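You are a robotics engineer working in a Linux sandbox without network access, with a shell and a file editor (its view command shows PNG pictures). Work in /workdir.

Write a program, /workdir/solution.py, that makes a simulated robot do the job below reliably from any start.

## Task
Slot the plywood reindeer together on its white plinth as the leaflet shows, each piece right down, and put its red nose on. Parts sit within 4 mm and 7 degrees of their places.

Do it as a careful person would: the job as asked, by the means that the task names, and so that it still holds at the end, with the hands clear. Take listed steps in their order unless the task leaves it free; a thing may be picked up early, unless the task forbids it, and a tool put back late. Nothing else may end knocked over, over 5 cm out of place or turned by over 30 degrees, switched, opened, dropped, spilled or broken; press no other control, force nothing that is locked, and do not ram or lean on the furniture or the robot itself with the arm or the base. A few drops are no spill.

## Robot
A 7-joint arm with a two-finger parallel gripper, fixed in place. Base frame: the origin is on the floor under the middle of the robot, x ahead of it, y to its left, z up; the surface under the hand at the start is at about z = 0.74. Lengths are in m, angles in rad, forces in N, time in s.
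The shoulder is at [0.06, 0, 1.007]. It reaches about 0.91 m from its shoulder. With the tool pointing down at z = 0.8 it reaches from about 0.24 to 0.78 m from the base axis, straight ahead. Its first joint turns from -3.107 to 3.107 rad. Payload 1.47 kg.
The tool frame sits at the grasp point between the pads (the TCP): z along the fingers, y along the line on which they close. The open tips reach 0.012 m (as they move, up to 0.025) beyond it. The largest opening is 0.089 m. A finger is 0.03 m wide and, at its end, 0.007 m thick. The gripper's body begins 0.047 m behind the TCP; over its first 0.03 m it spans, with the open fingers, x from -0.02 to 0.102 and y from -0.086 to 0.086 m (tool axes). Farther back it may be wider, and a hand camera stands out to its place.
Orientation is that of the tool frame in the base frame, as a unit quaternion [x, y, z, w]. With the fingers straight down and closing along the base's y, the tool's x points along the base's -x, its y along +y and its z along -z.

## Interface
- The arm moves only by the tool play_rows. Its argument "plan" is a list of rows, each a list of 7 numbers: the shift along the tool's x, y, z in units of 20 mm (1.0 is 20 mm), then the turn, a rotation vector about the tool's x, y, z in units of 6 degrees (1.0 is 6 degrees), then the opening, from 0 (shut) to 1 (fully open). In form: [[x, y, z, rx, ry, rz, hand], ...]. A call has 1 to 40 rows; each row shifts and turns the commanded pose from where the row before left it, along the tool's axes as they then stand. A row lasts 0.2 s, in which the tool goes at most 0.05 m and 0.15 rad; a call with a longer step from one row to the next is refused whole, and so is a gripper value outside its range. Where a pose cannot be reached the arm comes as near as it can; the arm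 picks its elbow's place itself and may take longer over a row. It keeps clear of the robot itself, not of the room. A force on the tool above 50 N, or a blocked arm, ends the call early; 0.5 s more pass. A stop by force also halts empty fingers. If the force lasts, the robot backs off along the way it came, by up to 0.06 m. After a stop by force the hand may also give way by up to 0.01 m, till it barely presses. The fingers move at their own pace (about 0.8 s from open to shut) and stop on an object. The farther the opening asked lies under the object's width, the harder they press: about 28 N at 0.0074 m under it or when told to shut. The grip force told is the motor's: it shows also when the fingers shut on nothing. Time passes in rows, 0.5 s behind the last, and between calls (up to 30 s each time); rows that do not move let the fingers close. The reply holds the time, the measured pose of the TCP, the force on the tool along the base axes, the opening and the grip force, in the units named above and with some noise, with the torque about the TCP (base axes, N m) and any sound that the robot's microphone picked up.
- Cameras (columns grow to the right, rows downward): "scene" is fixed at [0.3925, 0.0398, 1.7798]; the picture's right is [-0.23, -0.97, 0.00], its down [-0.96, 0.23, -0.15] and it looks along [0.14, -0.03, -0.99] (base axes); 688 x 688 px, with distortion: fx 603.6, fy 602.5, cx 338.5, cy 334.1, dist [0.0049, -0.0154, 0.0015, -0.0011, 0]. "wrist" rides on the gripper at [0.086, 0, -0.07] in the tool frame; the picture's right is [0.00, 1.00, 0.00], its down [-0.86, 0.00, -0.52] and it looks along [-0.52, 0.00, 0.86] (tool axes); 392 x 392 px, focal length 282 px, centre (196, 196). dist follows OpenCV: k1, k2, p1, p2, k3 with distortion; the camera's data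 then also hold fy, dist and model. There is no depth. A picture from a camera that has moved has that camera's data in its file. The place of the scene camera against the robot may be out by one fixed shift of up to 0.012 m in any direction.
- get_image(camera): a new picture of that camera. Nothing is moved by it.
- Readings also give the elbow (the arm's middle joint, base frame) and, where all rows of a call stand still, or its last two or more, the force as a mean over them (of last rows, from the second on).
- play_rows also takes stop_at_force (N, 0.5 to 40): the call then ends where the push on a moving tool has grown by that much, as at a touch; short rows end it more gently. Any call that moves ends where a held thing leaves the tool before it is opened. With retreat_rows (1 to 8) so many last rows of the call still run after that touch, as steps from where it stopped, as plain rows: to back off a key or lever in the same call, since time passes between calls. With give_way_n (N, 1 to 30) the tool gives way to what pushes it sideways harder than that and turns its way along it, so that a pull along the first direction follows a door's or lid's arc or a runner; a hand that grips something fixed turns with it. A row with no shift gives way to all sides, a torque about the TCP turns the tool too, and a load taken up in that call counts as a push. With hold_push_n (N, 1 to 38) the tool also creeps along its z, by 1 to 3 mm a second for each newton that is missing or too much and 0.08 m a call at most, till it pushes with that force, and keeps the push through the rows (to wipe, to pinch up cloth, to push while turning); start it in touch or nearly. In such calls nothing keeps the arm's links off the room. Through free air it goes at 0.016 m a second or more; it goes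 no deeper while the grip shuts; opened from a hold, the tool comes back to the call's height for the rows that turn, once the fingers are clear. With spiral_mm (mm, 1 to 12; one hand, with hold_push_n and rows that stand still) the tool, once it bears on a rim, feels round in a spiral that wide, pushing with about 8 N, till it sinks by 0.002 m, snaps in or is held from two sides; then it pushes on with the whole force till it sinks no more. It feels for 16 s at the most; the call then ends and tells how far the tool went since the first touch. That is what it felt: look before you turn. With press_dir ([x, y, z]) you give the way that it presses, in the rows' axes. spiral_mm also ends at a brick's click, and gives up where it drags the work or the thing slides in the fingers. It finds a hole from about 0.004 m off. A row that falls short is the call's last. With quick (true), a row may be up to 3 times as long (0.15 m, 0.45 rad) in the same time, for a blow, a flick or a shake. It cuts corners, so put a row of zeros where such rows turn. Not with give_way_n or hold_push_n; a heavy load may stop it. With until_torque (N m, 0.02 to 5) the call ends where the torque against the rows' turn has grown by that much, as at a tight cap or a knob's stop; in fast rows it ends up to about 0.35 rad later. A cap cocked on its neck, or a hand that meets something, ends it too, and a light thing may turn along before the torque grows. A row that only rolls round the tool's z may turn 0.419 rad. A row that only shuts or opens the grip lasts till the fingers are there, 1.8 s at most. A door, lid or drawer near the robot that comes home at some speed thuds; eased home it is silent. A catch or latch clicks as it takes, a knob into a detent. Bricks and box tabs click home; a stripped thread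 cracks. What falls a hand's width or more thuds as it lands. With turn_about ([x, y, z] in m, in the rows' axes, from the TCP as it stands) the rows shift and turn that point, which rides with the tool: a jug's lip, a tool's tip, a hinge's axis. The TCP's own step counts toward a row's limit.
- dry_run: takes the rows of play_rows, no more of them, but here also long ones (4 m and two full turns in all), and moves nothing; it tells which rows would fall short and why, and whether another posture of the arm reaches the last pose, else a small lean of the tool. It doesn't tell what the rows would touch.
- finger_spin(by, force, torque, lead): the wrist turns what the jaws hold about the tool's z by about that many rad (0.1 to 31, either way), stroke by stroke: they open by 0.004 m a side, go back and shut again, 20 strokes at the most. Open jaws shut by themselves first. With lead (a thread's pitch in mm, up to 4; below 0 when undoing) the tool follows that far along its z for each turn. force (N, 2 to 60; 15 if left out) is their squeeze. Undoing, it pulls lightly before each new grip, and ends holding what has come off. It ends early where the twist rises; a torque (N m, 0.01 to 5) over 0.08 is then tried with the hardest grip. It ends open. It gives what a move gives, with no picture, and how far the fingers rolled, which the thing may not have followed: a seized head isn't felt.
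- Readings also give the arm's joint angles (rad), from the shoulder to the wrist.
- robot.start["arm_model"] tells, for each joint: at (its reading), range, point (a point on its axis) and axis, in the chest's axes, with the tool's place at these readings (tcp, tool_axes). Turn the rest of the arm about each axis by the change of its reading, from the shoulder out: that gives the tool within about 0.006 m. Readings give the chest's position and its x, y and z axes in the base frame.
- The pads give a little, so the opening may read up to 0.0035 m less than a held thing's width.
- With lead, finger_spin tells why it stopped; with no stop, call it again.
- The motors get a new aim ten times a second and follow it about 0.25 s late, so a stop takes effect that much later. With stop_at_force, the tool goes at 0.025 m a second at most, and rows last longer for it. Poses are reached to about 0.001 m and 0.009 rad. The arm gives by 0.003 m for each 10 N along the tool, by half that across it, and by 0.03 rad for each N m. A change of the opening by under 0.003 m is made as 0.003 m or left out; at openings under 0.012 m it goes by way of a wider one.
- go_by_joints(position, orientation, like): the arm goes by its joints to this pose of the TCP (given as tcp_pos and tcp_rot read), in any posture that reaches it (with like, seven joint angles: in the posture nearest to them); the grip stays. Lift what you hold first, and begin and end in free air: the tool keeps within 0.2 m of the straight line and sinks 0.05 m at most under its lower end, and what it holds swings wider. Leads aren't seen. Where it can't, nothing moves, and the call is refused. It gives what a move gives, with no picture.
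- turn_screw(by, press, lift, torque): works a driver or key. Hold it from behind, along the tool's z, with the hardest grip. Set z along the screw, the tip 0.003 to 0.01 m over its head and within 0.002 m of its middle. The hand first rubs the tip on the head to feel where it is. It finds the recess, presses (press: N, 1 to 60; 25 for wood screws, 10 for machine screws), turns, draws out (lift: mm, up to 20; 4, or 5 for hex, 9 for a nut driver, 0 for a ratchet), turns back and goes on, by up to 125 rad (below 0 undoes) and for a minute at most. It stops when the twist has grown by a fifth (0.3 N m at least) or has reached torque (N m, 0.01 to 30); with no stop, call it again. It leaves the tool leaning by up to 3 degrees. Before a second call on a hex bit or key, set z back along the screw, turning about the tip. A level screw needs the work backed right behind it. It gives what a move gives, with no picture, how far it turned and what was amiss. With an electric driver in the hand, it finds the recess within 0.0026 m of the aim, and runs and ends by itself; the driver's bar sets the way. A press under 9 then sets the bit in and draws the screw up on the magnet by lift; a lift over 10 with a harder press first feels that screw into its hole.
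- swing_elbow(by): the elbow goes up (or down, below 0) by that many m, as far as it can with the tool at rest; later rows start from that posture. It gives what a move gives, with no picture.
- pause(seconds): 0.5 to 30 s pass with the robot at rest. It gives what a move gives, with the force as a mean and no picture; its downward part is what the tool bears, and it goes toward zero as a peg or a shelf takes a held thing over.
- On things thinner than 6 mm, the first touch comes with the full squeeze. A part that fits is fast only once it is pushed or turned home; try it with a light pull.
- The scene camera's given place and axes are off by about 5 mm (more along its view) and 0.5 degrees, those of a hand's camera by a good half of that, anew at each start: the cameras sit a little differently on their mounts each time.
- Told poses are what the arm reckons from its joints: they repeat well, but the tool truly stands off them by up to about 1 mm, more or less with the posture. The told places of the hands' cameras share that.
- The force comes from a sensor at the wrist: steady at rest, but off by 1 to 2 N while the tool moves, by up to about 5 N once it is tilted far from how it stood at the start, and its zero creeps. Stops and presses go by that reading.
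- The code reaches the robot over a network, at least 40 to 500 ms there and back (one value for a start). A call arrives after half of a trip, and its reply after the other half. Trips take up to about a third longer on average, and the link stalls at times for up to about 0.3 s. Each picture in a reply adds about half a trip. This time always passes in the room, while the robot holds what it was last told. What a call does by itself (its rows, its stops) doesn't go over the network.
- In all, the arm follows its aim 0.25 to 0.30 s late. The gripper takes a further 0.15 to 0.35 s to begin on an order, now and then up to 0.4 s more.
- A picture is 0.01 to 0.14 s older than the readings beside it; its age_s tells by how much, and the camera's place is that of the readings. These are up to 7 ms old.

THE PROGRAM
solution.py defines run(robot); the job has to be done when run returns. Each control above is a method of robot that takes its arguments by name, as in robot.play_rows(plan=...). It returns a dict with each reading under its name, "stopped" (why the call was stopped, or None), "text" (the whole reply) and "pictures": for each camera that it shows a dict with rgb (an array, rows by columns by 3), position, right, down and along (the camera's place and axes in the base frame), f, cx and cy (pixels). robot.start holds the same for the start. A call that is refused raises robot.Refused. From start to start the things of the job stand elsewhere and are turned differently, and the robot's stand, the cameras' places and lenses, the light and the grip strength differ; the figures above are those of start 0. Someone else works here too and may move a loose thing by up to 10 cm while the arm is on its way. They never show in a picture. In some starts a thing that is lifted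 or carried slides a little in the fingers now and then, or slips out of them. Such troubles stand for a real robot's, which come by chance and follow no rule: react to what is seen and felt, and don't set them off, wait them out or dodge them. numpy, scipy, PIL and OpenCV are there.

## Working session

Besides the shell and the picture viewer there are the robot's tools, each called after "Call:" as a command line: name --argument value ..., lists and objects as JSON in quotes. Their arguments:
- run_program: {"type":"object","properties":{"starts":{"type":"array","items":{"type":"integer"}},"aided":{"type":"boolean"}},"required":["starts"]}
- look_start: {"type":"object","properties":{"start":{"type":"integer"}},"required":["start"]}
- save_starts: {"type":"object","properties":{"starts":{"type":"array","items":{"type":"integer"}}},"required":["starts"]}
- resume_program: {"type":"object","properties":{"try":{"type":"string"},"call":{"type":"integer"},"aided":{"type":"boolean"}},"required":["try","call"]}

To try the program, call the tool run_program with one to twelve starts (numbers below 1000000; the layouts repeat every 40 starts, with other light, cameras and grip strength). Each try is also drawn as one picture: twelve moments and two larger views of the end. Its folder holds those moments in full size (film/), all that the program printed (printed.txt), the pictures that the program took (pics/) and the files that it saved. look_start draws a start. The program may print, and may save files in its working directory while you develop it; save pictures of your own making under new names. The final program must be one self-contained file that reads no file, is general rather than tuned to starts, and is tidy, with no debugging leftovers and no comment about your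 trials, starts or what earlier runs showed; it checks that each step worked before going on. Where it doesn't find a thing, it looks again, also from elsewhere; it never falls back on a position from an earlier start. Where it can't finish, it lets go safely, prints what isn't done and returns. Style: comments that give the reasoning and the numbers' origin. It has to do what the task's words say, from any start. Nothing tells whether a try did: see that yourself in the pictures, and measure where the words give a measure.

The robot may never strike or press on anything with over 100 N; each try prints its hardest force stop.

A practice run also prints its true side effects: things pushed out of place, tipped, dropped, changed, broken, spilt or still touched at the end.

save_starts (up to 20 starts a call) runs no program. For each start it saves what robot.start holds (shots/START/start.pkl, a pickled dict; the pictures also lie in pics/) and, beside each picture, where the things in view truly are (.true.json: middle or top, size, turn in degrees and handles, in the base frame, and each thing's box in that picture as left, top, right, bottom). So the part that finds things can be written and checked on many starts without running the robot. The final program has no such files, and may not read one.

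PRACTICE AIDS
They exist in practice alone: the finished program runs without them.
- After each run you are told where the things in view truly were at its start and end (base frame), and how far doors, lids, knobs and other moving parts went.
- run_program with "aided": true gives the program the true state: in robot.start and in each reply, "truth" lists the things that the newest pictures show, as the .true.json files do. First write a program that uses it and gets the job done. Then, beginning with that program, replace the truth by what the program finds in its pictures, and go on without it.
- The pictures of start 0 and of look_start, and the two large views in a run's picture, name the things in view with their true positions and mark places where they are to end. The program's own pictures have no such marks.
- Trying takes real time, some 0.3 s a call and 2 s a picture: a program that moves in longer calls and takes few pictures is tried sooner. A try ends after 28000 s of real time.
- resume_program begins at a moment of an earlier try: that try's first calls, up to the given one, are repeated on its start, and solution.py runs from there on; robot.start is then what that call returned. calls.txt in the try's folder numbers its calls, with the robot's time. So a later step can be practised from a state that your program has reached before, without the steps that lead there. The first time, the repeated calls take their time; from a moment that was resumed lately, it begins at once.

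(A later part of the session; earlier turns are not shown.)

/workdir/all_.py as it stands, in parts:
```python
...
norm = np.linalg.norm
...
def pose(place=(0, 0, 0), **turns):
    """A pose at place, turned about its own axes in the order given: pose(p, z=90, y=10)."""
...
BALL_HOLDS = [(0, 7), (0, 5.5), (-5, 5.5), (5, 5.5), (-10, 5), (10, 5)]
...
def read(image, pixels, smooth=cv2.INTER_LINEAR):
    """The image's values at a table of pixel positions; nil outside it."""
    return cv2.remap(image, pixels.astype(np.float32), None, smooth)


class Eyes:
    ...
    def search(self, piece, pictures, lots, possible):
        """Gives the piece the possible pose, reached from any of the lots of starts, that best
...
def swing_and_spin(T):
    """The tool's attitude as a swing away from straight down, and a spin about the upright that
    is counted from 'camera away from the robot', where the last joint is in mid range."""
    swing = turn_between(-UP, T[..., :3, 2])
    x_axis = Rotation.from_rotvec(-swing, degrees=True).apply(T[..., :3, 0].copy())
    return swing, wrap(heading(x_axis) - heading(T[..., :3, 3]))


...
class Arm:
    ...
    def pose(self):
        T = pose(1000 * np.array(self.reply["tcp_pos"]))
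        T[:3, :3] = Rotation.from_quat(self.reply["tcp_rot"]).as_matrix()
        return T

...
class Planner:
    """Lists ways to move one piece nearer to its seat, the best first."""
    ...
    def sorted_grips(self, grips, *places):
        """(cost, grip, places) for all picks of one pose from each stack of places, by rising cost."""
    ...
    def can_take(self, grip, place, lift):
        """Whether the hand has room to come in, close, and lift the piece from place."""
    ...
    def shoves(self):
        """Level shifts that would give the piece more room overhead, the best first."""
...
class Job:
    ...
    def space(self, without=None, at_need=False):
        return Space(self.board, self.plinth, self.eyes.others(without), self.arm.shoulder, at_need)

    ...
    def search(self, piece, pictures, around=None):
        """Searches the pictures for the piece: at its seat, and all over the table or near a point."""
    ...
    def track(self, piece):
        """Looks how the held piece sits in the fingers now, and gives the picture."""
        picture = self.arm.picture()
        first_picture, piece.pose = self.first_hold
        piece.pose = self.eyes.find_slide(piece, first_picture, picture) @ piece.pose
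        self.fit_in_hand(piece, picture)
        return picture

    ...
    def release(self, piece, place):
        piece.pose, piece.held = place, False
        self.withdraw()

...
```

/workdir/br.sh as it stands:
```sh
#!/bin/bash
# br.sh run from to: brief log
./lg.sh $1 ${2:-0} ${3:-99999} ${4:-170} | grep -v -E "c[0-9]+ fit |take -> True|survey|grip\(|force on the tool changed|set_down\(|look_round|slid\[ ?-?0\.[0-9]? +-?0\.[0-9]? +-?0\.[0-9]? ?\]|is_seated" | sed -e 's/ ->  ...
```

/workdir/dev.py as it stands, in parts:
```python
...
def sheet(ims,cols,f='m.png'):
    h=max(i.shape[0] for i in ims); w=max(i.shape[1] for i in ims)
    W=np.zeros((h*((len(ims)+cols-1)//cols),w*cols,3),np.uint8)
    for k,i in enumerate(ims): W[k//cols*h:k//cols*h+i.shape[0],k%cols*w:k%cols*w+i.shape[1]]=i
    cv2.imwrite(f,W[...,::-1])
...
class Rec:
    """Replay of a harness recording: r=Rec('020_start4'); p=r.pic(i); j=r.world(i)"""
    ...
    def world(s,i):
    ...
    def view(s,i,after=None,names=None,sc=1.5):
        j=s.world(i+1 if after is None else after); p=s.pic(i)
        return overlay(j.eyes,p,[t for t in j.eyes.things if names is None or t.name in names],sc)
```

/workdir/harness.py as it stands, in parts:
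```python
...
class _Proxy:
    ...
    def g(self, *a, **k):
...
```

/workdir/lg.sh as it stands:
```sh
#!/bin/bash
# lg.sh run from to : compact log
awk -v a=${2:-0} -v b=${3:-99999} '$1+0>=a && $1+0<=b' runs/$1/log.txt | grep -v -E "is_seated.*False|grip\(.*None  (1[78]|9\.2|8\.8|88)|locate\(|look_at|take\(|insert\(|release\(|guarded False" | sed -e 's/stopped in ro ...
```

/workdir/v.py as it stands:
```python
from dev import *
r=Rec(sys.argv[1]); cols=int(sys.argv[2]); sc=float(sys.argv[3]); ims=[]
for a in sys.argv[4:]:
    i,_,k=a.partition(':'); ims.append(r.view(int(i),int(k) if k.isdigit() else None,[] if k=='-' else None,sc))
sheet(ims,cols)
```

View /workdir/m.png

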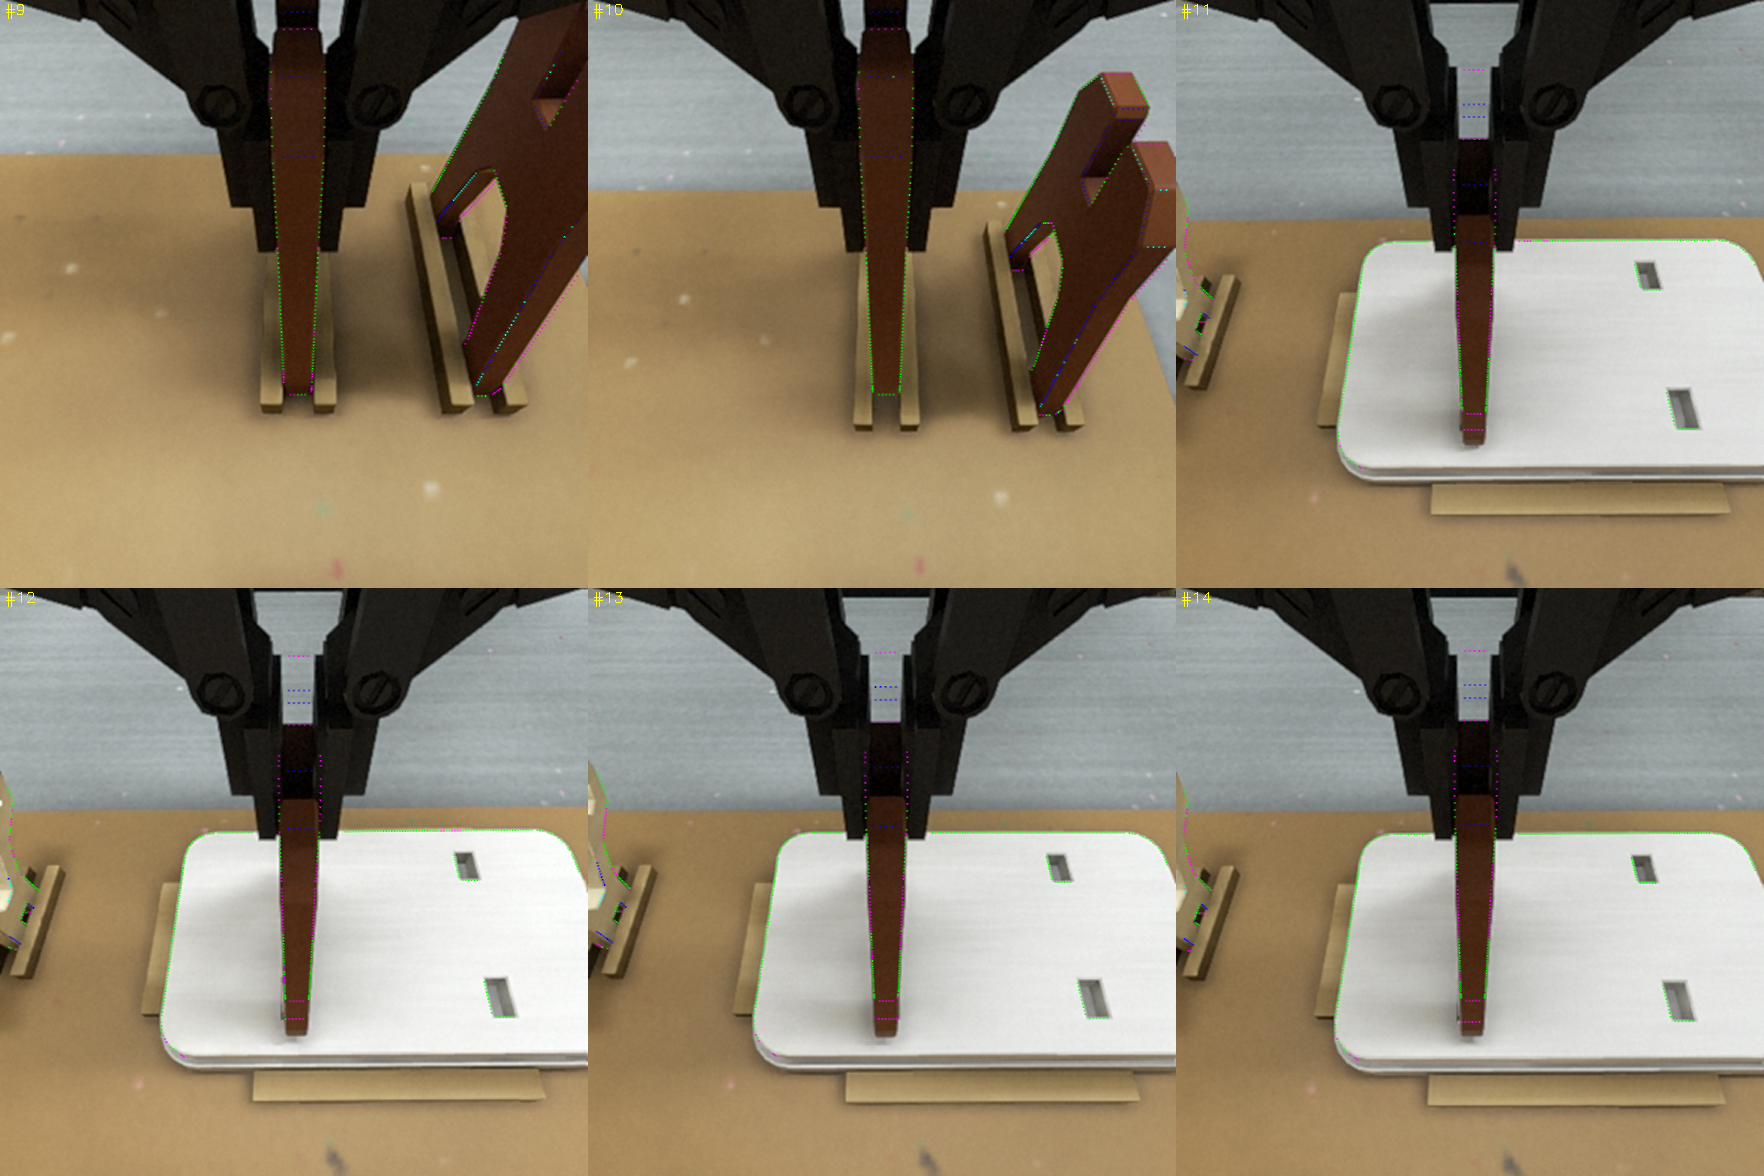

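Call:
run_program --starts '[27,29,30,34,25,18,20,22]' --aided true

```text
start 27: the program ran to its end; ended at 1127 s after 601 calls; force stops 0; side effects: none; picture: runs/037_start27/film.png
truly, at the start (base frame, m): pair of reindeer legs middle [0.617, 0.335, 0.8], turned -90.0 degrees; pair of reindeer legs middle [0.617, 0.275, 0.8], turned -90.0 degrees; reindeer body middle [0.747, 0.262, 0.812], turned -90.0 degrees; reindeer saddle middle [0.617, -0.245, 0.772], turned -90.0 degrees; reindeer ears middle [0.617, -0.31, 0.764], turned -90.0 degrees; reindeer antlers middle [0.617, -0.18, 0.794], turned -90.0 degrees; reindeer nose middle [0.737, -0.215, 0.766], turned -90.0 degrees; reindeer plinth middle [0.632, 0.01, 0.762], turned -90.0 degrees; reindeer work board middle [0.687, 0.01, 0.752], turned -90.0 degrees
truly, at the end (base frame, m): pair of reindeer legs middle [0.631, 0.055, 0.814], turned -90.0 degrees; pair of reindeer legs middle [0.632, -0.035, 0.814], turned -90.0 degrees; reindeer body middle [0.632, -0.012, 0.884], turned -89.0 degrees; reindeer saddle middle [0.632, 0.018, 0.865], turned -90.0 degrees; reindeer ears middle [0.632, -0.049, 0.94], turned -89.0 degrees; reindeer antlers middle [0.632, -0.074, 0.967], turned 91.0 degrees; reindeer nose middle [0.633, -0.112, 0.934], turned -7.0 degrees; reindeer plinth middle [0.632, 0.01, 0.762], turned -90.0 degrees; reindeer work board middle [0.687, 0.01, 0.752], turned -90.0 degrees
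Setback: forced drop of saddle at 0.00
Setback: forced drop of ears at 0.27
Setback: forced drop of antlers at 0.42
Setback: cannot find the antlers
Setback: cannot find the antlers
Setback: cannot find the antlers
Setback: cannot find the antlers
Setback: forced drop of nose at 0.20
The reindeer is finished.

start 29: the program ran to its end; ended at 868 s after 512 calls; force stops 0; side effects: none; picture: runs/037_start29/film.png
truly, at the start (base frame, m): pair of reindeer legs middle [0.617, 0.335, 0.8], turned -90.0 degrees; pair of reindeer legs middle [0.617, 0.275, 0.8], turned -90.0 degrees; reindeer body middle [0.747, 0.262, 0.812], turned -90.0 degrees; reindeer saddle middle [0.617, -0.245, 0.772], turned -90.0 degrees; reindeer ears middle [0.617, -0.31, 0.764], turned -90.0 degrees; reindeer antlers middle [0.617, -0.18, 0.794], turned -90.0 degrees; reindeer nose middle [0.737, -0.215, 0.766], turned -90.0 degrees; reindeer plinth middle [0.632, 0.01, 0.762], turned -90.0 degrees; reindeer work board middle [0.687, 0.01, 0.752], turned -90.0 degrees
truly, at the end (base frame, m): pair of reindeer legs middle [0.632, -0.035, 0.814], turned 90.0 degrees; pair of reindeer legs middle [0.632, 0.055, 0.814], turned -90.0 degrees; reindeer body middle [0.632, -0.013, 0.884], turned -90.0 degrees; reindeer saddle middle [0.632, 0.018, 0.865], turned -90.0 degrees; reindeer ears middle [0.632, -0.05, 0.94], turned -90.0 degrees; reindeer antlers middle [0.631, -0.074, 0.967], turned -90.0 degrees; reindeer nose middle [0.631, -0.113, 0.934], turned -148.0 degrees; reindeer plinth middle [0.632, 0.01, 0.762], turned -90.0 degrees; reindeer work board middle [0.687, 0.01, 0.752], turned -90.0 degrees
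Setback: forced drop of front legs at 0.67
Setback: forced drop of hind legs at 0.20
Setback: forced drop of saddle at 0.78
Setback: forced drop of nose at 0.36
The reindeer is finished.

start 30: the program ran to its end; ended at 819 s after 504 calls; force stops 0; side effects: none; picture: runs/037_start30/film.png
truly, at the start (base frame, m): pair of reindeer legs middle [0.567, 0.335, 0.8], turned -90.0 degrees; pair of reindeer legs middle [0.567, 0.275, 0.8], turned -90.0 degrees; reindeer body middle [0.697, 0.262, 0.812], turned -90.0 degrees; reindeer saddle middle [0.567, -0.245, 0.772], turned -90.0 degrees; reindeer ears middle [0.567, -0.31, 0.764], turned -90.0 degrees; reindeer antlers middle [0.567, -0.18, 0.794], turned -90.0 degrees; reindeer nose middle [0.687, -0.215, 0.766], turned -90.0 degrees
truly, at the end (base frame, m): pair of reindeer legs middle [0.582, 0.055, 0.814], turned -90.0 degrees; pair of reindeer legs middle [0.582, -0.035, 0.814], turned -90.0 degrees; reindeer body middle [0.582, -0.013, 0.884], turned -90.0 degrees; reindeer saddle middle [0.582, 0.018, 0.865], turned -90.0 degrees; reindeer ears middle [0.582, -0.05, 0.94], turned -91.0 degrees; reindeer antlers middle [0.583, -0.074, 0.967], turned -90.0 degrees; reindeer nose middle [0.583, -0.113, 0.934], turned -155.0 degrees; reindeer plinth middle [0.582, 0.01, 0.762], turned -90.0 degrees; reindeer work board middle [0.637, 0.01, 0.752], turned -90.0 degrees; reindeer leaflet middle [0.893, 0.01, 0.873], turned -90.0 degrees
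Setback: forced drop of front legs at 0.81
Setback: forced drop of hind legs at 1.00
Setback: forced drop of saddle at 1.00
Setback: forced drop of ears at 0.65
Setback: the piece slipped out of the fingers
Setback: the piece slipped out of the fingers
The reindeer is finished.

start 34: the program ran to its end; ended at 1333 s after 809 calls; force stops 0; side effects: none; picture: runs/037_start34/film.png
truly, at the start (base frame, m): pair of reindeer legs middle [0.567, 0.335, 0.8], turned -90.0 degrees; pair of reindeer legs middle [0.567, 0.275, 0.8], turned -90.0 degrees; reindeer body middle [0.697, 0.262, 0.812], turned -90.0 degrees; reindeer saddle middle [0.567, -0.245, 0.772], turned -90.0 degrees; reindeer ears middle [0.567, -0.31, 0.764], turned -90.0 degrees; reindeer antlers middle [0.567, -0.18, 0.794], turned -90.0 degrees; reindeer nose middle [0.687, -0.215, 0.766], turned -90.0 degrees; reindeer plinth middle [0.582, 0.01, 0.762], turned -90.0 degrees; reindeer work board middle [0.637, 0.01, 0.752], turned -90.0 degrees
truly, at the end (base frame, m): pair of reindeer legs middle [0.583, 0.054, 0.814], turned -90.0 degrees; pair of reindeer legs middle [0.582, -0.036, 0.814], turned -90.0 degrees; reindeer body middle [0.582, -0.014, 0.884], turned -91.0 degrees; reindeer saddle middle [0.583, 0.017, 0.865], turned -90.0 degrees; reindeer ears middle [0.582, -0.051, 0.94], turned 89.0 degrees; reindeer antlers middle [0.581, -0.075, 0.967], turned -91.0 degrees; reindeer nose middle [0.581, -0.114, 0.934], turned -23.0 degrees; reindeer plinth middle [0.582, 0.009, 0.762], turned -90.0 degrees; reindeer work board middle [0.637, 0.01, 0.752], turned -90.0 degrees; reindeer leaflet middle [0.892, 0.01, 0.873], turned -90.0 degrees
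Setback: forced drop of front legs at 1.00
Setback: forced drop of saddle at 0.00
Setback: forced drop of ears at 0.88
Setback: forced drop of antlers at 0.57
Setback: the piece slipped out of the fingers
Setback: the piece slipped out of the fingers
The reindeer is finished.

start 25: the program ran to its end; ended at 927 s after 494 calls; force stops 0; side effects: none; picture: runs/037_start25/film.png
truly, at the start (base frame, m): pair of reindeer legs middle [0.567, 0.435, 0.8], turned -90.0 degrees; pair of reindeer legs middle [0.567, 0.375, 0.8], turned -90.0 degrees; reindeer body middle [0.697, 0.362, 0.812], turned -90.0 degrees; reindeer saddle middle [0.567, -0.145, 0.772], turned -90.0 degrees; reindeer ears middle [0.567, -0.21, 0.764], turned -90.0 degrees; reindeer antlers middle [0.567, -0.08, 0.794], turned -90.0 degrees; reindeer nose middle [0.687, -0.115, 0.766], turned -90.0 degrees; reindeer plinth middle [0.582, 0.11, 0.762], turned -90.0 degrees; reindeer work board middle [0.637, 0.11, 0.752], turned -90.0 degrees
truly, at the end (base frame, m): pair of reindeer legs middle [0.582, 0.065, 0.814], turned 90.0 degrees; pair of reindeer legs middle [0.582, 0.154, 0.814], turned -90.0 degrees; reindeer body middle [0.582, 0.087, 0.884], turned -90.0 degrees; reindeer saddle middle [0.582, 0.118, 0.865], turned -90.0 degrees; reindeer ears middle [0.582, 0.049, 0.94], turned -90.0 degrees; reindeer antlers middle [0.582, 0.025, 0.967], turned 90.0 degrees; reindeer nose middle [0.582, -0.013, 0.934], turned 13.0 degrees; reindeer plinth middle [0.582, 0.11, 0.762], turned -90.0 degrees; reindeer work board middle [0.637, 0.11, 0.752], turned -90.0 degrees; reindeer leaflet middle [0.892, 0.11, 0.873], turned -90.0 degrees
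Setback: forced drop of front legs at 0.58
Setback: forced drop of saddle at 0.55
Setback: forced drop of ears at 0.46
Setback: forced drop of antlers at 0.39
The reindeer is finished.

start 18: the program ran to its end; ended at 955 s after 546 calls; force stops 0; side effects: none; picture: runs/037_start18/film.png
truly, at the start (base frame, m): pair of reindeer legs middle [0.567, 0.335, 0.8], turned -90.0 degrees; pair of reindeer legs middle [0.567, 0.275, 0.8], turned -90.0 degrees; reindeer body middle [0.697, 0.262, 0.812], turned -90.0 degrees; reindeer saddle middle [0.567, -0.245, 0.772], turned -90.0 degrees; reindeer ears middle [0.567, -0.31, 0.764], turned -90.0 degrees; reindeer antlers middle [0.567, -0.18, 0.794], turned -90.0 degrees; reindeer nose middle [0.687, -0.215, 0.766], turned -90.0 degrees; reindeer plinth middle [0.582, 0.01, 0.762], turned -90.0 degrees
truly, at the end (base frame, m): pair of reindeer legs middle [0.582, 0.054, 0.814], turned -90.0 degrees; pair of reindeer legs middle [0.582, -0.036, 0.814], turned -90.0 degrees; reindeer body middle [0.582, -0.014, 0.884], turned -90.0 degrees; reindeer saddle middle [0.582, 0.017, 0.865], turned -90.0 degrees; reindeer ears middle [0.583, -0.051, 0.94], turned -89.0 degrees; reindeer antlers middle [0.583, -0.075, 0.967], turned -90.0 degrees; reindeer nose middle [0.583, -0.114, 0.934], turned 127.0 degrees; reindeer plinth middle [0.582, 0.009, 0.762], turned -90.0 degrees; reindeer work board middle [0.637, 0.01, 0.752], turned -90.0 degrees; reindeer leaflet middle [0.898, -0.036, 0.873], turned -90.0 degrees
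Setback: the piece slipped out of the fingers
Setback: forced drop of ears at 0.63
Setback: forced drop of nose at 0.49
The reindeer is finished.

start 20: the program ran to its end; ended at 1506 s after 689 calls; force stops 0; side effects: none; picture: runs/037_start20/film.png
truly, at the start (base frame, m): pair of reindeer legs middle [0.617, 0.385, 0.8], turned -90.0 degrees; pair of reindeer legs middle [0.617, 0.325, 0.8], turned -90.0 degrees; reindeer body middle [0.747, 0.312, 0.812], turned -90.0 degrees; reindeer saddle middle [0.617, -0.195, 0.772], turned -90.0 degrees; reindeer ears middle [0.617, -0.26, 0.764], turned -90.0 degrees; reindeer antlers middle [0.617, -0.13, 0.794], turned -90.0 degrees; reindeer nose middle [0.737, -0.165, 0.766], turned -90.0 degrees
truly, at the end (base frame, m): pair of reindeer legs middle [0.632, 0.105, 0.814], turned -90.0 degrees; pair of reindeer legs middle [0.632, 0.015, 0.814], turned -90.0 degrees; reindeer body middle [0.632, 0.037, 0.884], turned -90.0 degrees; reindeer saddle middle [0.632, 0.068, 0.865], turned -90.0 degrees; reindeer ears middle [0.631, 0.0, 0.94], turned -90.0 degrees; reindeer antlers middle [0.632, -0.025, 0.967], turned -90.0 degrees; reindeer nose middle [0.586, -0.055, 0.759], turned 31.0 degrees; reindeer plinth middle [0.632, 0.06, 0.762], turned -90.0 degrees; reindeer work board middle [0.687, 0.06, 0.752], turned -90.0 degrees
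Setback: the piece slipped out of the fingers
Setback: forced drop of hind legs at 0.25
Setback: forced drop of nose at 0.75
Setback: the piece slipped out of the fingers
Setback: there is no room to take the nose
Setback: there is no room to take the nose
Setback: there is no room to take the nose
Setback: there is no room to take the nose
Setback: there is no room to take the nose
Not done. Not in place: nose

start 22: the program ran to its end; ended at 998 s after 646 calls; force stops 0; side effects: none; picture: runs/037_start22/film.png
truly, at the start (base frame, m): pair of reindeer legs middle [0.617, 0.385, 0.8], turned -90.0 degrees; pair of reindeer legs middle [0.617, 0.325, 0.8], turned -90.0 degrees; reindeer body middle [0.747, 0.312, 0.812], turned -90.0 degrees; reindeer saddle middle [0.617, -0.195, 0.772], turned -90.0 degrees; reindeer ears middle [0.617, -0.26, 0.764], turned -90.0 degrees; reindeer antlers middle [0.617, -0.13, 0.794], turned -90.0 degrees; reindeer nose middle [0.737, -0.165, 0.766], turned -90.0 degrees
truly, at the end (base frame, m): pair of reindeer legs middle [0.632, 0.105, 0.814], turned -90.0 degrees; pair of reindeer legs middle [0.632, 0.015, 0.814], turned -90.0 degrees; reindeer body middle [0.632, 0.037, 0.884], turned -90.0 degrees; reindeer saddle middle [0.632, 0.067, 0.865], turned -90.0 degrees; reindeer ears middle [0.632, 0.0, 0.94], turned -90.0 degrees; reindeer antlers middle [0.632, -0.024, 0.967], turned -90.0 degrees; reindeer nose middle [0.632, -0.064, 0.934], turned -10.0 degrees; reindeer plinth middle [0.631, 0.06, 0.762], turned -90.0 degrees; reindeer work board middle [0.687, 0.06, 0.752], turned -90.0 degrees
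Setback: forced drop of hind legs at 0.72
Setback: forced drop of ears at 0.55
Setback: forced drop of antlers at 0.26
Setback: forced drop of nose at 0.64
Setback: cannot get the nose to go in
The reindeer is finished.
```

```bash
cd /workdir; ./br.sh 037_start20 | tail -32 | cut -c1-200; echo; ./br.sh 037_start27 | grep -A22 "FORCED DROP antlers" | cut -c1-200
```

```text
 916.3 c461 locate nose: [585.3 -53.4 762. ] yaw-170.6 tilt0.0 err[-0.7 1.6 3. ] T tilt130
 957.2 c480 find_axis(nose, [#118 #119 #120 #121 #122 #123]) nose: [585.8 -54. 760.4] yaw84.1 tilt127.3 err[-0.2 1. 1.4] T tilt130
 957.2 c480 choose(nose) (3.0s) 
 957.2 c480 choose(nose) (3.1s) 
 957.2 c480 push(nose, planner)
 966.2 c481 push RAISED Setback('there is no room to take the nose')
1043.5 c512 locate nose: [586.2 -53.8 760.4] yaw84.1 tilt127.3 err[0.2 1.2 1.4] T tilt130
1084.5 c531 find_axis(nose, [#132 #133 #134 #135 #136 #137]) nose: [586.2 -53.8 760.4] yaw84.1 tilt127.3 err[0.2 1.2 1.4] T tilt130
1084.5 c531 choose(nose) (3.3s) 
1084.5 c531 choose(nose) (3.5s) 
1084.5 c531 push(nose, planner)
1094.5 c532 push RAISED Setback('there is no room to take the nose')
1174.8 c563 locate nose: [585.8 -53.8 760.4] yaw84.1 tilt127.3 err[-0.2 1.2 1.4] T tilt130
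1216.5 c582 find_axis(nose, [#146 #147 #148 #149 #150 #151]) nose: [585.9 -53.8 760.5] yaw91.4 tilt124.1 err[-0.1 1.2 1.5] T tilt130
1216.5 c582 choose(nose) (3.1s) 
1216.5 c582 choose(nose) (3.3s) 
1216.5 c582 push(nose, planner)
1226.3 c583 push RAISED Setback('there is no room to take the nose')
1300.6 c614 locate nose: [586. -53.8 760.8] yaw91.4 tilt124.1 err[-0. 1.2 1.8] T tilt130
1342.3 c633 find_axis(nose, [#160 #161 #162 #163 #164 #165]) nose: [585.7 -53.9 760.7] yaw61.7 tilt128.6 err[-0.3 1.1 1.7] T tilt130
1342.3 c633 choose(nose) (3.0s) 
1342.3 c633 choose(nose) (3.3s) 
1342.3 c633 push(nose, planner)
1352.0 c634 push RAISED Setback('there is no room to take the nose')
1429.3 c665 locate nose: [585.9 -54.1 761.3] yaw61.7 tilt128.6 err[-0.1 0.9 2.3] T tilt130
1470.0 c684 find_axis(nose, [#174 #175 #176 #177 #178 #179]) nose: [585.9 -54. 761.3] yaw76.9 tilt130.7 err[-0.1 1. 2.3] T tilt130
1470.0 c684 choose(nose) (3.2s) 
1470.0 c684 choose(nose) (3.5s) 
1470.0 c684 push(nose, planner)
1479.9 c685 push RAISED Setback('there is no room to take the nose')
1498.0 c686 finish()
1505.9 c689 END cpu 182

 560.4 c295 FORCED DROP antlers 0.42 [ 509.1 -181.2 1044.3] spin19 lean0
 594.7 c319 search(antlers, [#73 #74 #75 #76 #77 #78]) -> 0.84 (2.7s) antlers: [ 513.4 -179.9 782.2] yaw178.5 tilt47.8 err[0.4 1.1 1.2] T tilt48
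 611.5 c325 locate antlers: [ 513.3 -181.5 781.7] yaw177.5 tilt48.0 err[ 0.3 -0.5 0.7] T tilt48
 652.7 c343 guarded True off [-0.2 -0.8 14.3] [ 0. -0.3 0.6]
 652.7 c344 !sound ['heard: thud']
 671.2 c352 search(antlers, [#85 #86]) -> 0.38 antlers: [ 638.5 -131.5 873.6] yaw-89.1 tilt52.4 err[-175.5 -60.5 88.6] T tilt55
 671.2 c352 locate RAISED Setback('cannot find the antlers')
 709.6 c376 search(antlers, [#87 #88 #89 #90 #91 #92]) -> 0.38 (3.1s) antlers: [784.5 -60.4 794.1] yaw72.4 tilt86.1 err[-29.5 10.6 9.1] T tilt55
 709.6 c376 locate RAISED Setback('cannot find the antlers')
 747.7 c399 search(antlers, [#93 #94 #95 #96 #97 #98]) -> 0.93 (2.9s) antlers: [794.3 -70.8 798.3] yaw-178.5 tilt20.3 err[-19.7 0.2 13.3] T tilt55
 772.0 c406 search(antlers, [#99 #100]) -> 0.13 (1.1s) antlers: [768.4 -63.5 793.1] yaw-89.2 tilt11.8 err[-45.6 7.5 8.1] T tilt55
 772.0 c406 locate RAISED Setback('cannot find the antlers')
 810.2 c431 search(antlers, [#101 #102 #103 #104 #105 #106]) -> 0.47 (3.0s) antlers: [787.4 -62.9 788.1] yaw168.4 tilt33.8 err[-26.6 8.1 3.1] T tilt55
 810.2 c431 locate RAISED Setback('cannot find the antlers')
 845.5 c454 search(antlers, [#107 #108 #109 #110 #111 #112]) -> 0.77 (3.0s) antlers: [789.2 -71.2 798.9] yaw-177.5 tilt100.5 err[-24.8 -0.2 13.9] T tilt55
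 864.4 c460 search(antlers, [#113 #114]) -> 0.86 (1.1s) antlers: [815.3 -70.9 784.2] yaw0.6 tilt54.9 err[ 1.3 0.1 -0.8] T tilt55
 878.0 c466 locate (1.7s) antlers: [814.8 -70.8 784.9] yaw-0.2 tilt54.9 err[ 0.8 0.2 -0.1] T tilt55
 931.5 c493 locate antlers: [632.5 -73.8 967.7] yaw-179.3 tilt0.1 err[0.5 0.2 0.7] T tilt0
 944.8 c499 locate nose: [ 736.9 -215. 765.8] yaw-32.4 tilt0.0 err[-0.1 0. -0.2] T tilt0
 962.3 c511 !sound ['heard: thud']
 968.8 c513 FORCED DROP nose 0.2 [ 683.3 -199.6 1004.4] spin2 lean0
1006.4 c538 search(nose, [#128 #129 #130 #131 #132 #133]) -> 0.98 nose: [ 659. -170.4 759.6] yaw40.1 tilt0.0 err[-0. 0.6 1.6] T tilt0
1020.2 c544 locate nose: [ 658.9 -170.8 759. ] yaw40.1 tilt0.0 err[-0.1 0.2 1. ] T tilt0
```

View /workdir/runs/037_start20/film.png

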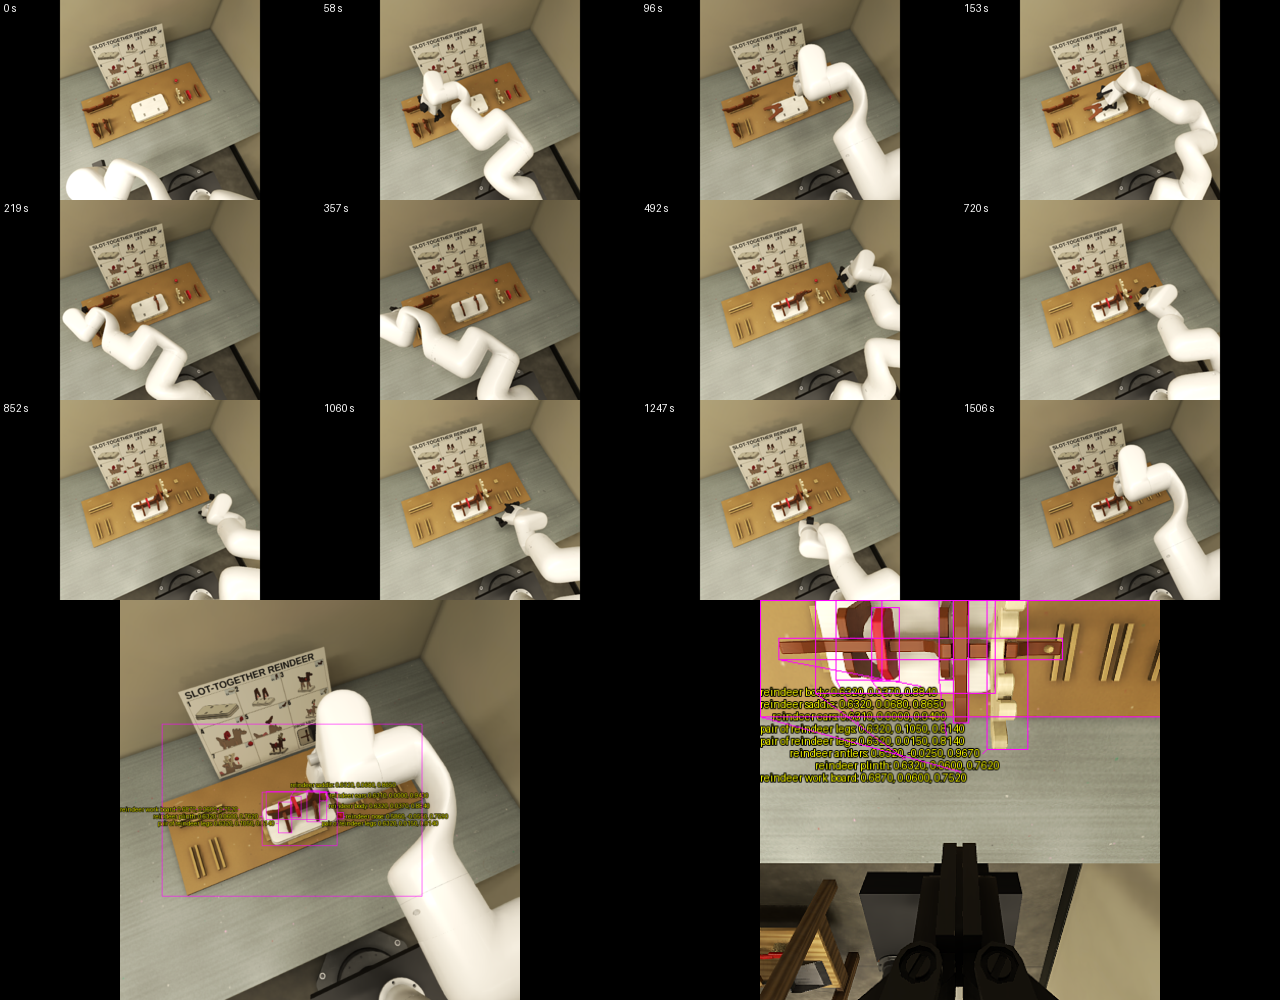

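```bash
cd /workdir && cat > t38.py <<'EOF'
from dev import *
import dev
r=Rec('037_start20'); j=r.world(124); p=j.by['nose']; print(p.place, j.board.pose[2,3], j.plinth.pose[:3,3])
sp=j.space(p,True)
for holds in ([(0,7),(0,5.5),(-5,5.5),(5,5.5),(-10,5),(10,5)],[(-13,5),(13,5)],[(0,3),(-7,3),(7,3)],[(-12,3),(12,3)],[(0,2)],[(-12,2),(12,2)]):
    dev.BALL_HOLDS[:]=holds
    pl=Planner(p,sp); here=p.pose
    ok=[g for _,g,_ in pl.sorted_grips(pl.grips,here[None]) if pl.can_take(g,here,pl.lift)]
    print(holds,pl.lift,len(ok),[(g.hold,int(norm(swing_and_spin(here@g.pose)[0])),int(g.cost)) for g in ok[:8]])
print(len(pl.shoves()))
sheet([r.view(i,124,sc=1.3) for i in range(116,122)],3)
EOF
python3 t38.py; cp m.png m1.png; ./lg.sh 037_start27 611 672; python3 v.py 037_start27 3 1.3 82 83 84 85:- 95:- 96:-
```

```text
[585.19 -53.41 761.  ] 751.8403767356003 [631.35  60.13 777.84]
[(0, 7), (0, 5.5), (-5, 5.5), (5, 5.5), (-10, 5), (10, 5)] [ 0.  0. 30.] 0 []
[(-13, 5), (13, 5)] [ 0.  0. 30.] 0 []
[(0, 3), (-7, 3), (7, 3)] [ 0.  0. 30.] 0 []
[(-12, 3), (12, 3)] [ 0.  0. 30.] 0 []
[(0, 2)] [ 0.  0. 30.] 0 []
[(-12, 2), (12, 2)] [ 0.  0. 30.] 0 []
68
 611.5 c325 fit antlers [#79 #80] 0.88 moved[-0.1 -1.6 -0.5 -0.1 -0.2 -0.7]
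 611.5 c325 locate -> None antlers: [ 513.3 -181.5 781.7] yaw177.5 tilt48.0 err[ 0.3 -0.5 0.7] T:yaw-92.0 tilt48
 611.5 c326 choose(antlers) -> <SEAT grip(w9 c0 tip[-23.7 0. 32.2] z[ -2. 0. -10.]) to [651.2 -73.5 979.2] spin7 lean10> 
 625.6 c331 fit antlers [#81] 0.76 moved[ 0.2 1. -0.2 0.3 -0.2 0.4]
 633.2 c335 fit antlers [#82] 0.71 moved[ 0. -0.1 -0. 0. -0. -0.3]
 635.9 c336 take -> True 
 635.9 c337 fit antlers [#83] 0.85 moved[ 0. -0. 0. 0. -0. 0.1]
 635.9 c337 track(antlers) -> #83 slid[ 0. -0. 0.] [ 0. -0. 0.1] antlers*: [ 513.4 -179.6 806. ] yaw178.1 tilt48.0 err[0.4 0.4 1. ] T:yaw-92.0 tilt48
 648.0 c341 fit antlers [#84] 0.60 moved[-0. -0.1 0. -0. 0.1 0. ]
 648.0 c341 track(antlers) -> #84 slid[-0. -0.1 0. ] [-0. 0.1 0. ] antlers*: [ 632.8 -73.2 1003. ] yaw180.0 tilt0.5 err[-1.2 -0.2 2. ] T:yaw-90.0 tilt3
 648.0 c341 fit plinth+++++ [#84] 0.90 moved[ 0.2 -0.2 0.1 -0.2 -0.1 0. ]
 648.0 c341 fit body [#84] 0.99 moved[ 0. 0.1 0. -0.2 0. -0. ]
 650.2 c343 !stopped row 9: the force on the tool changed by as much as was asked [ 0. -0.3 0.6]
 652.7 c343 guarded True off [-0.2 -0.8 14.3] [ 0. -0.3 0.6]
 652.7 c344 !sound ['heard: thud']
 671.2 c352 fit plinth+++++ [#85 #86] 0.87 moved[-0.5 -0. -0.5 -0.1 0. 0.1]
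 671.2 c352 fit body [#85 #86] 0.94 moved[-0.1 0.1 -0.2 0.1 0.1 0.1]
 671.2 c352 fit antlers [#85 #86] 0.09 moved[ 0.1 -1.3 1.1 -2.8 3.7 -0.7]
 671.2 c352 search(antlers, [#85 #86]) -> 0.38 antlers: [ 638.5 -131.5 873.6] yaw-89.1 tilt52.4 err[-175.5 -60.5 88.6] T:yaw-89.0 tilt55
 671.2 c352 locate RAISED Setback('cannot find the antlers')
```

View /workdir/m1.png

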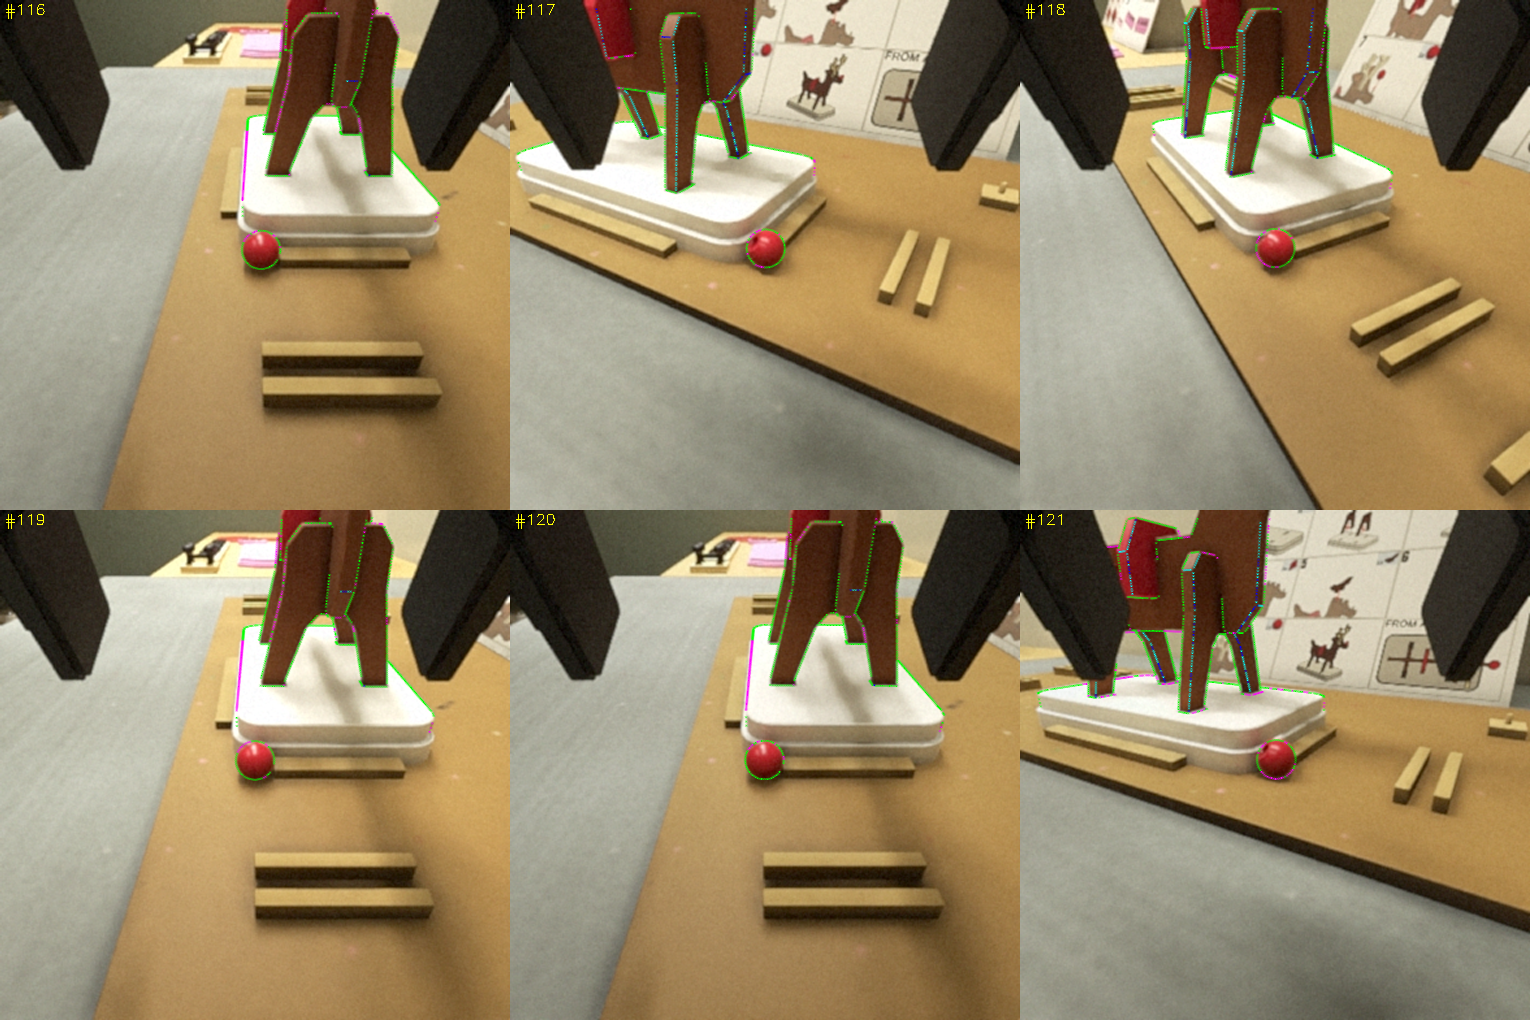

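View /workdir/m.png

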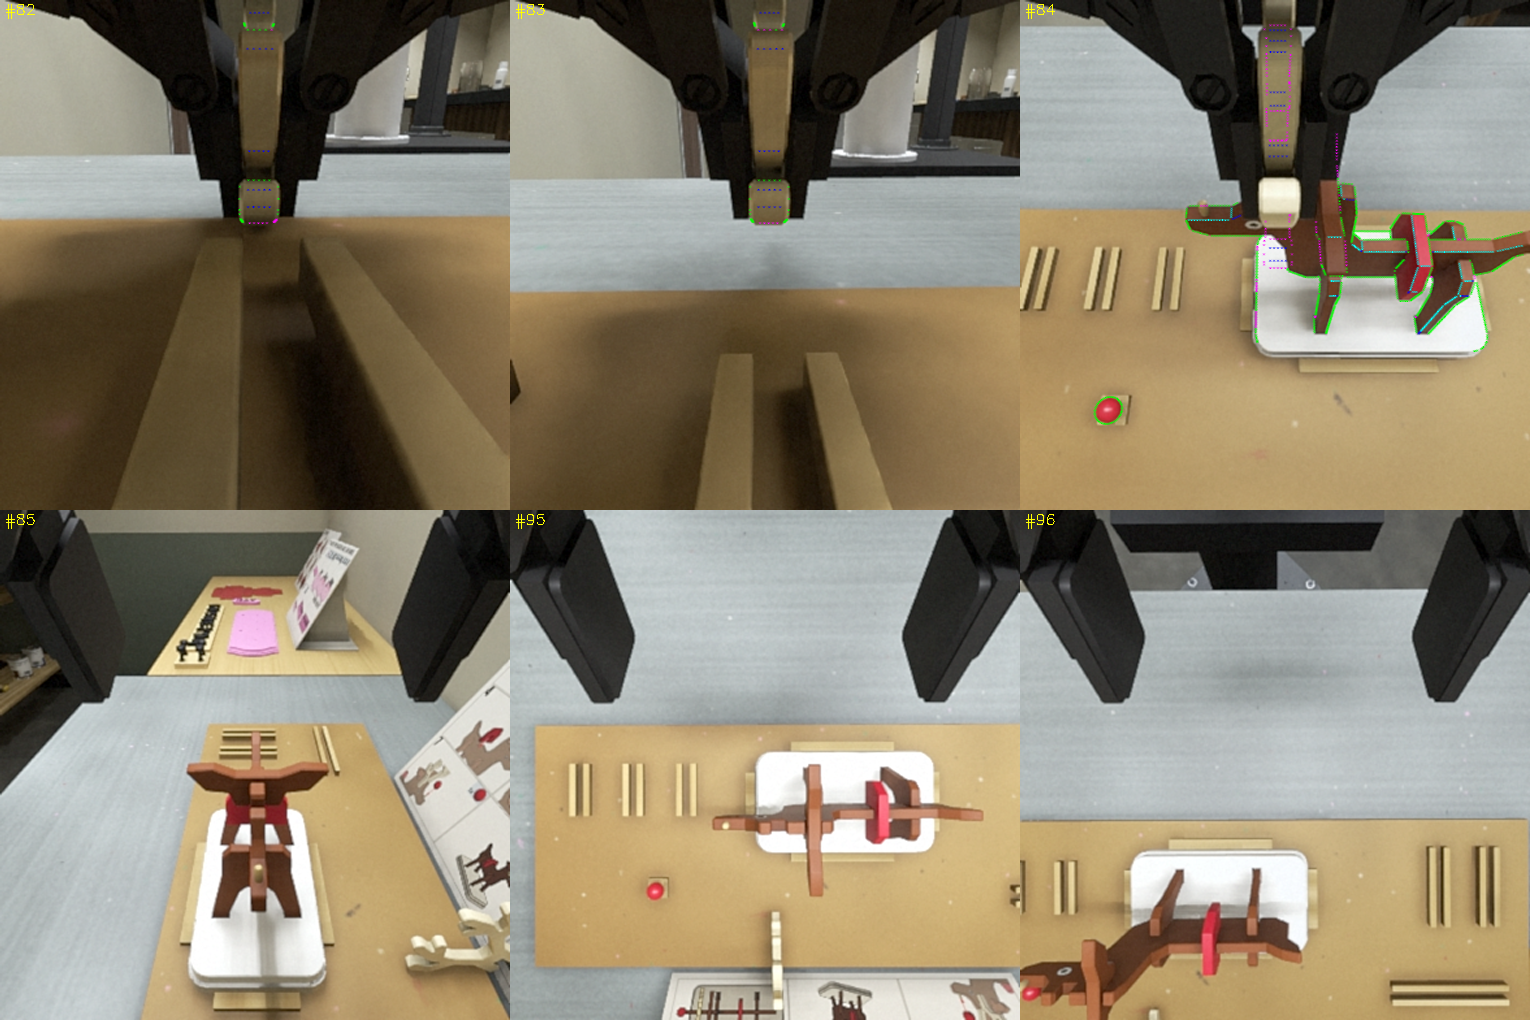

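```bash
cd /workdir && cat > t39.py <<'EOF'
import glob,re,numpy as np,collections
def vec(s): return np.array(list(map(float,re.findall(r'-?\d+\.?\d*',s))))
rows=[]
for f in sorted(glob.glob('runs/0[23]*/log.txt')):
    L=open(f).read().split('\n'); i=0
    for i,l in enumerate(L):
        m=re.search(r' insert\((.*?), <',l)
        if not m: continue
        name=m.group(1); slid=None; off=None; err=None; res=None
        for k in L[i+1:]:
            if 'track(' in k:
                slid=vec(re.search(r'slid(\[.*?\])',k).group(1)); e=re.search(r'err(\[.*?\])',k); err=e and vec(e.group(1))
            if 'guarded' in k: off=('True' in k, vec(re.search(r'off (\[.*?\])',k).group(1)))
            if 'feel_for_hole' in k: off=('feel',off[1])
            if 'RAISED' in k and res is None: res='raised'; break
            if 'release(' in k: res='rel'; continue
            if res=='rel' and ('is_seated' in k or 'RAISED' in k): res='seated' if 'True' in k else 'NOT'; break
        if off and slid is not None: rows.append((f.split('/')[1],name,off[0],round(off[1][2]-norm if (norm:=np.linalg.norm(slid))>=0 else 0,1),round(norm,1),None if err is None else err[2],res))
c=collections.Counter((r[1].split()[-1],r[6]) for r in rows); print(c)
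for r in rows:
    if r[1].split()[-1]!='legs' and (r[6]!='seated' or (r[2] is True and r[3]>4)): print(r)
EOF
python3 t39.py
```

```text
Counter({('legs', 'seated'): 99, ('body', 'seated'): 50, ('ears', 'seated'): 44, ('saddle', 'seated'): 43, ('antlers', 'seated'): 42, ('nose', 'seated'): 38, ('body', 'NOT'): 2, ('nose', 'raised'): 2, ('legs', 'raised'): 2, ('ears', 'raised'): 1, ('legs', 'NOT'): 1, ('ears', 'NOT'): 1, ('antlers', 'NOT'): 1})
('030_start0', 'body', False, np.float64(2.3), np.float64(0.8), np.float64(-0.0), 'NOT')
('032_start22', 'ears', True, np.float64(18.3), np.float64(4.4), np.float64(9.7), 'raised')
('034_start26', 'body', False, np.float64(0.1), np.float64(0.3), np.float64(0.4), 'NOT')
('034_start28', 'nose', True, np.float64(8.5), np.float64(0.1), np.float64(2.3), 'raised')
('034_start33', 'body', True, np.float64(13.0), np.float64(0.1), np.float64(1.0), 'seated')
('036_start30', 'body', True, np.float64(13.1), np.float64(0.2), np.float64(0.6), 'seated')
('036_start34', 'ears', True, np.float64(-0.3), np.float64(8.0), np.float64(-0.7), 'NOT')
('037_start22', 'nose', True, np.float64(6.8), np.float64(0.1), np.float64(2.9), 'raised')
('037_start27', 'antlers', True, np.float64(14.2), np.float64(0.1), np.float64(2.0), 'NOT')
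```

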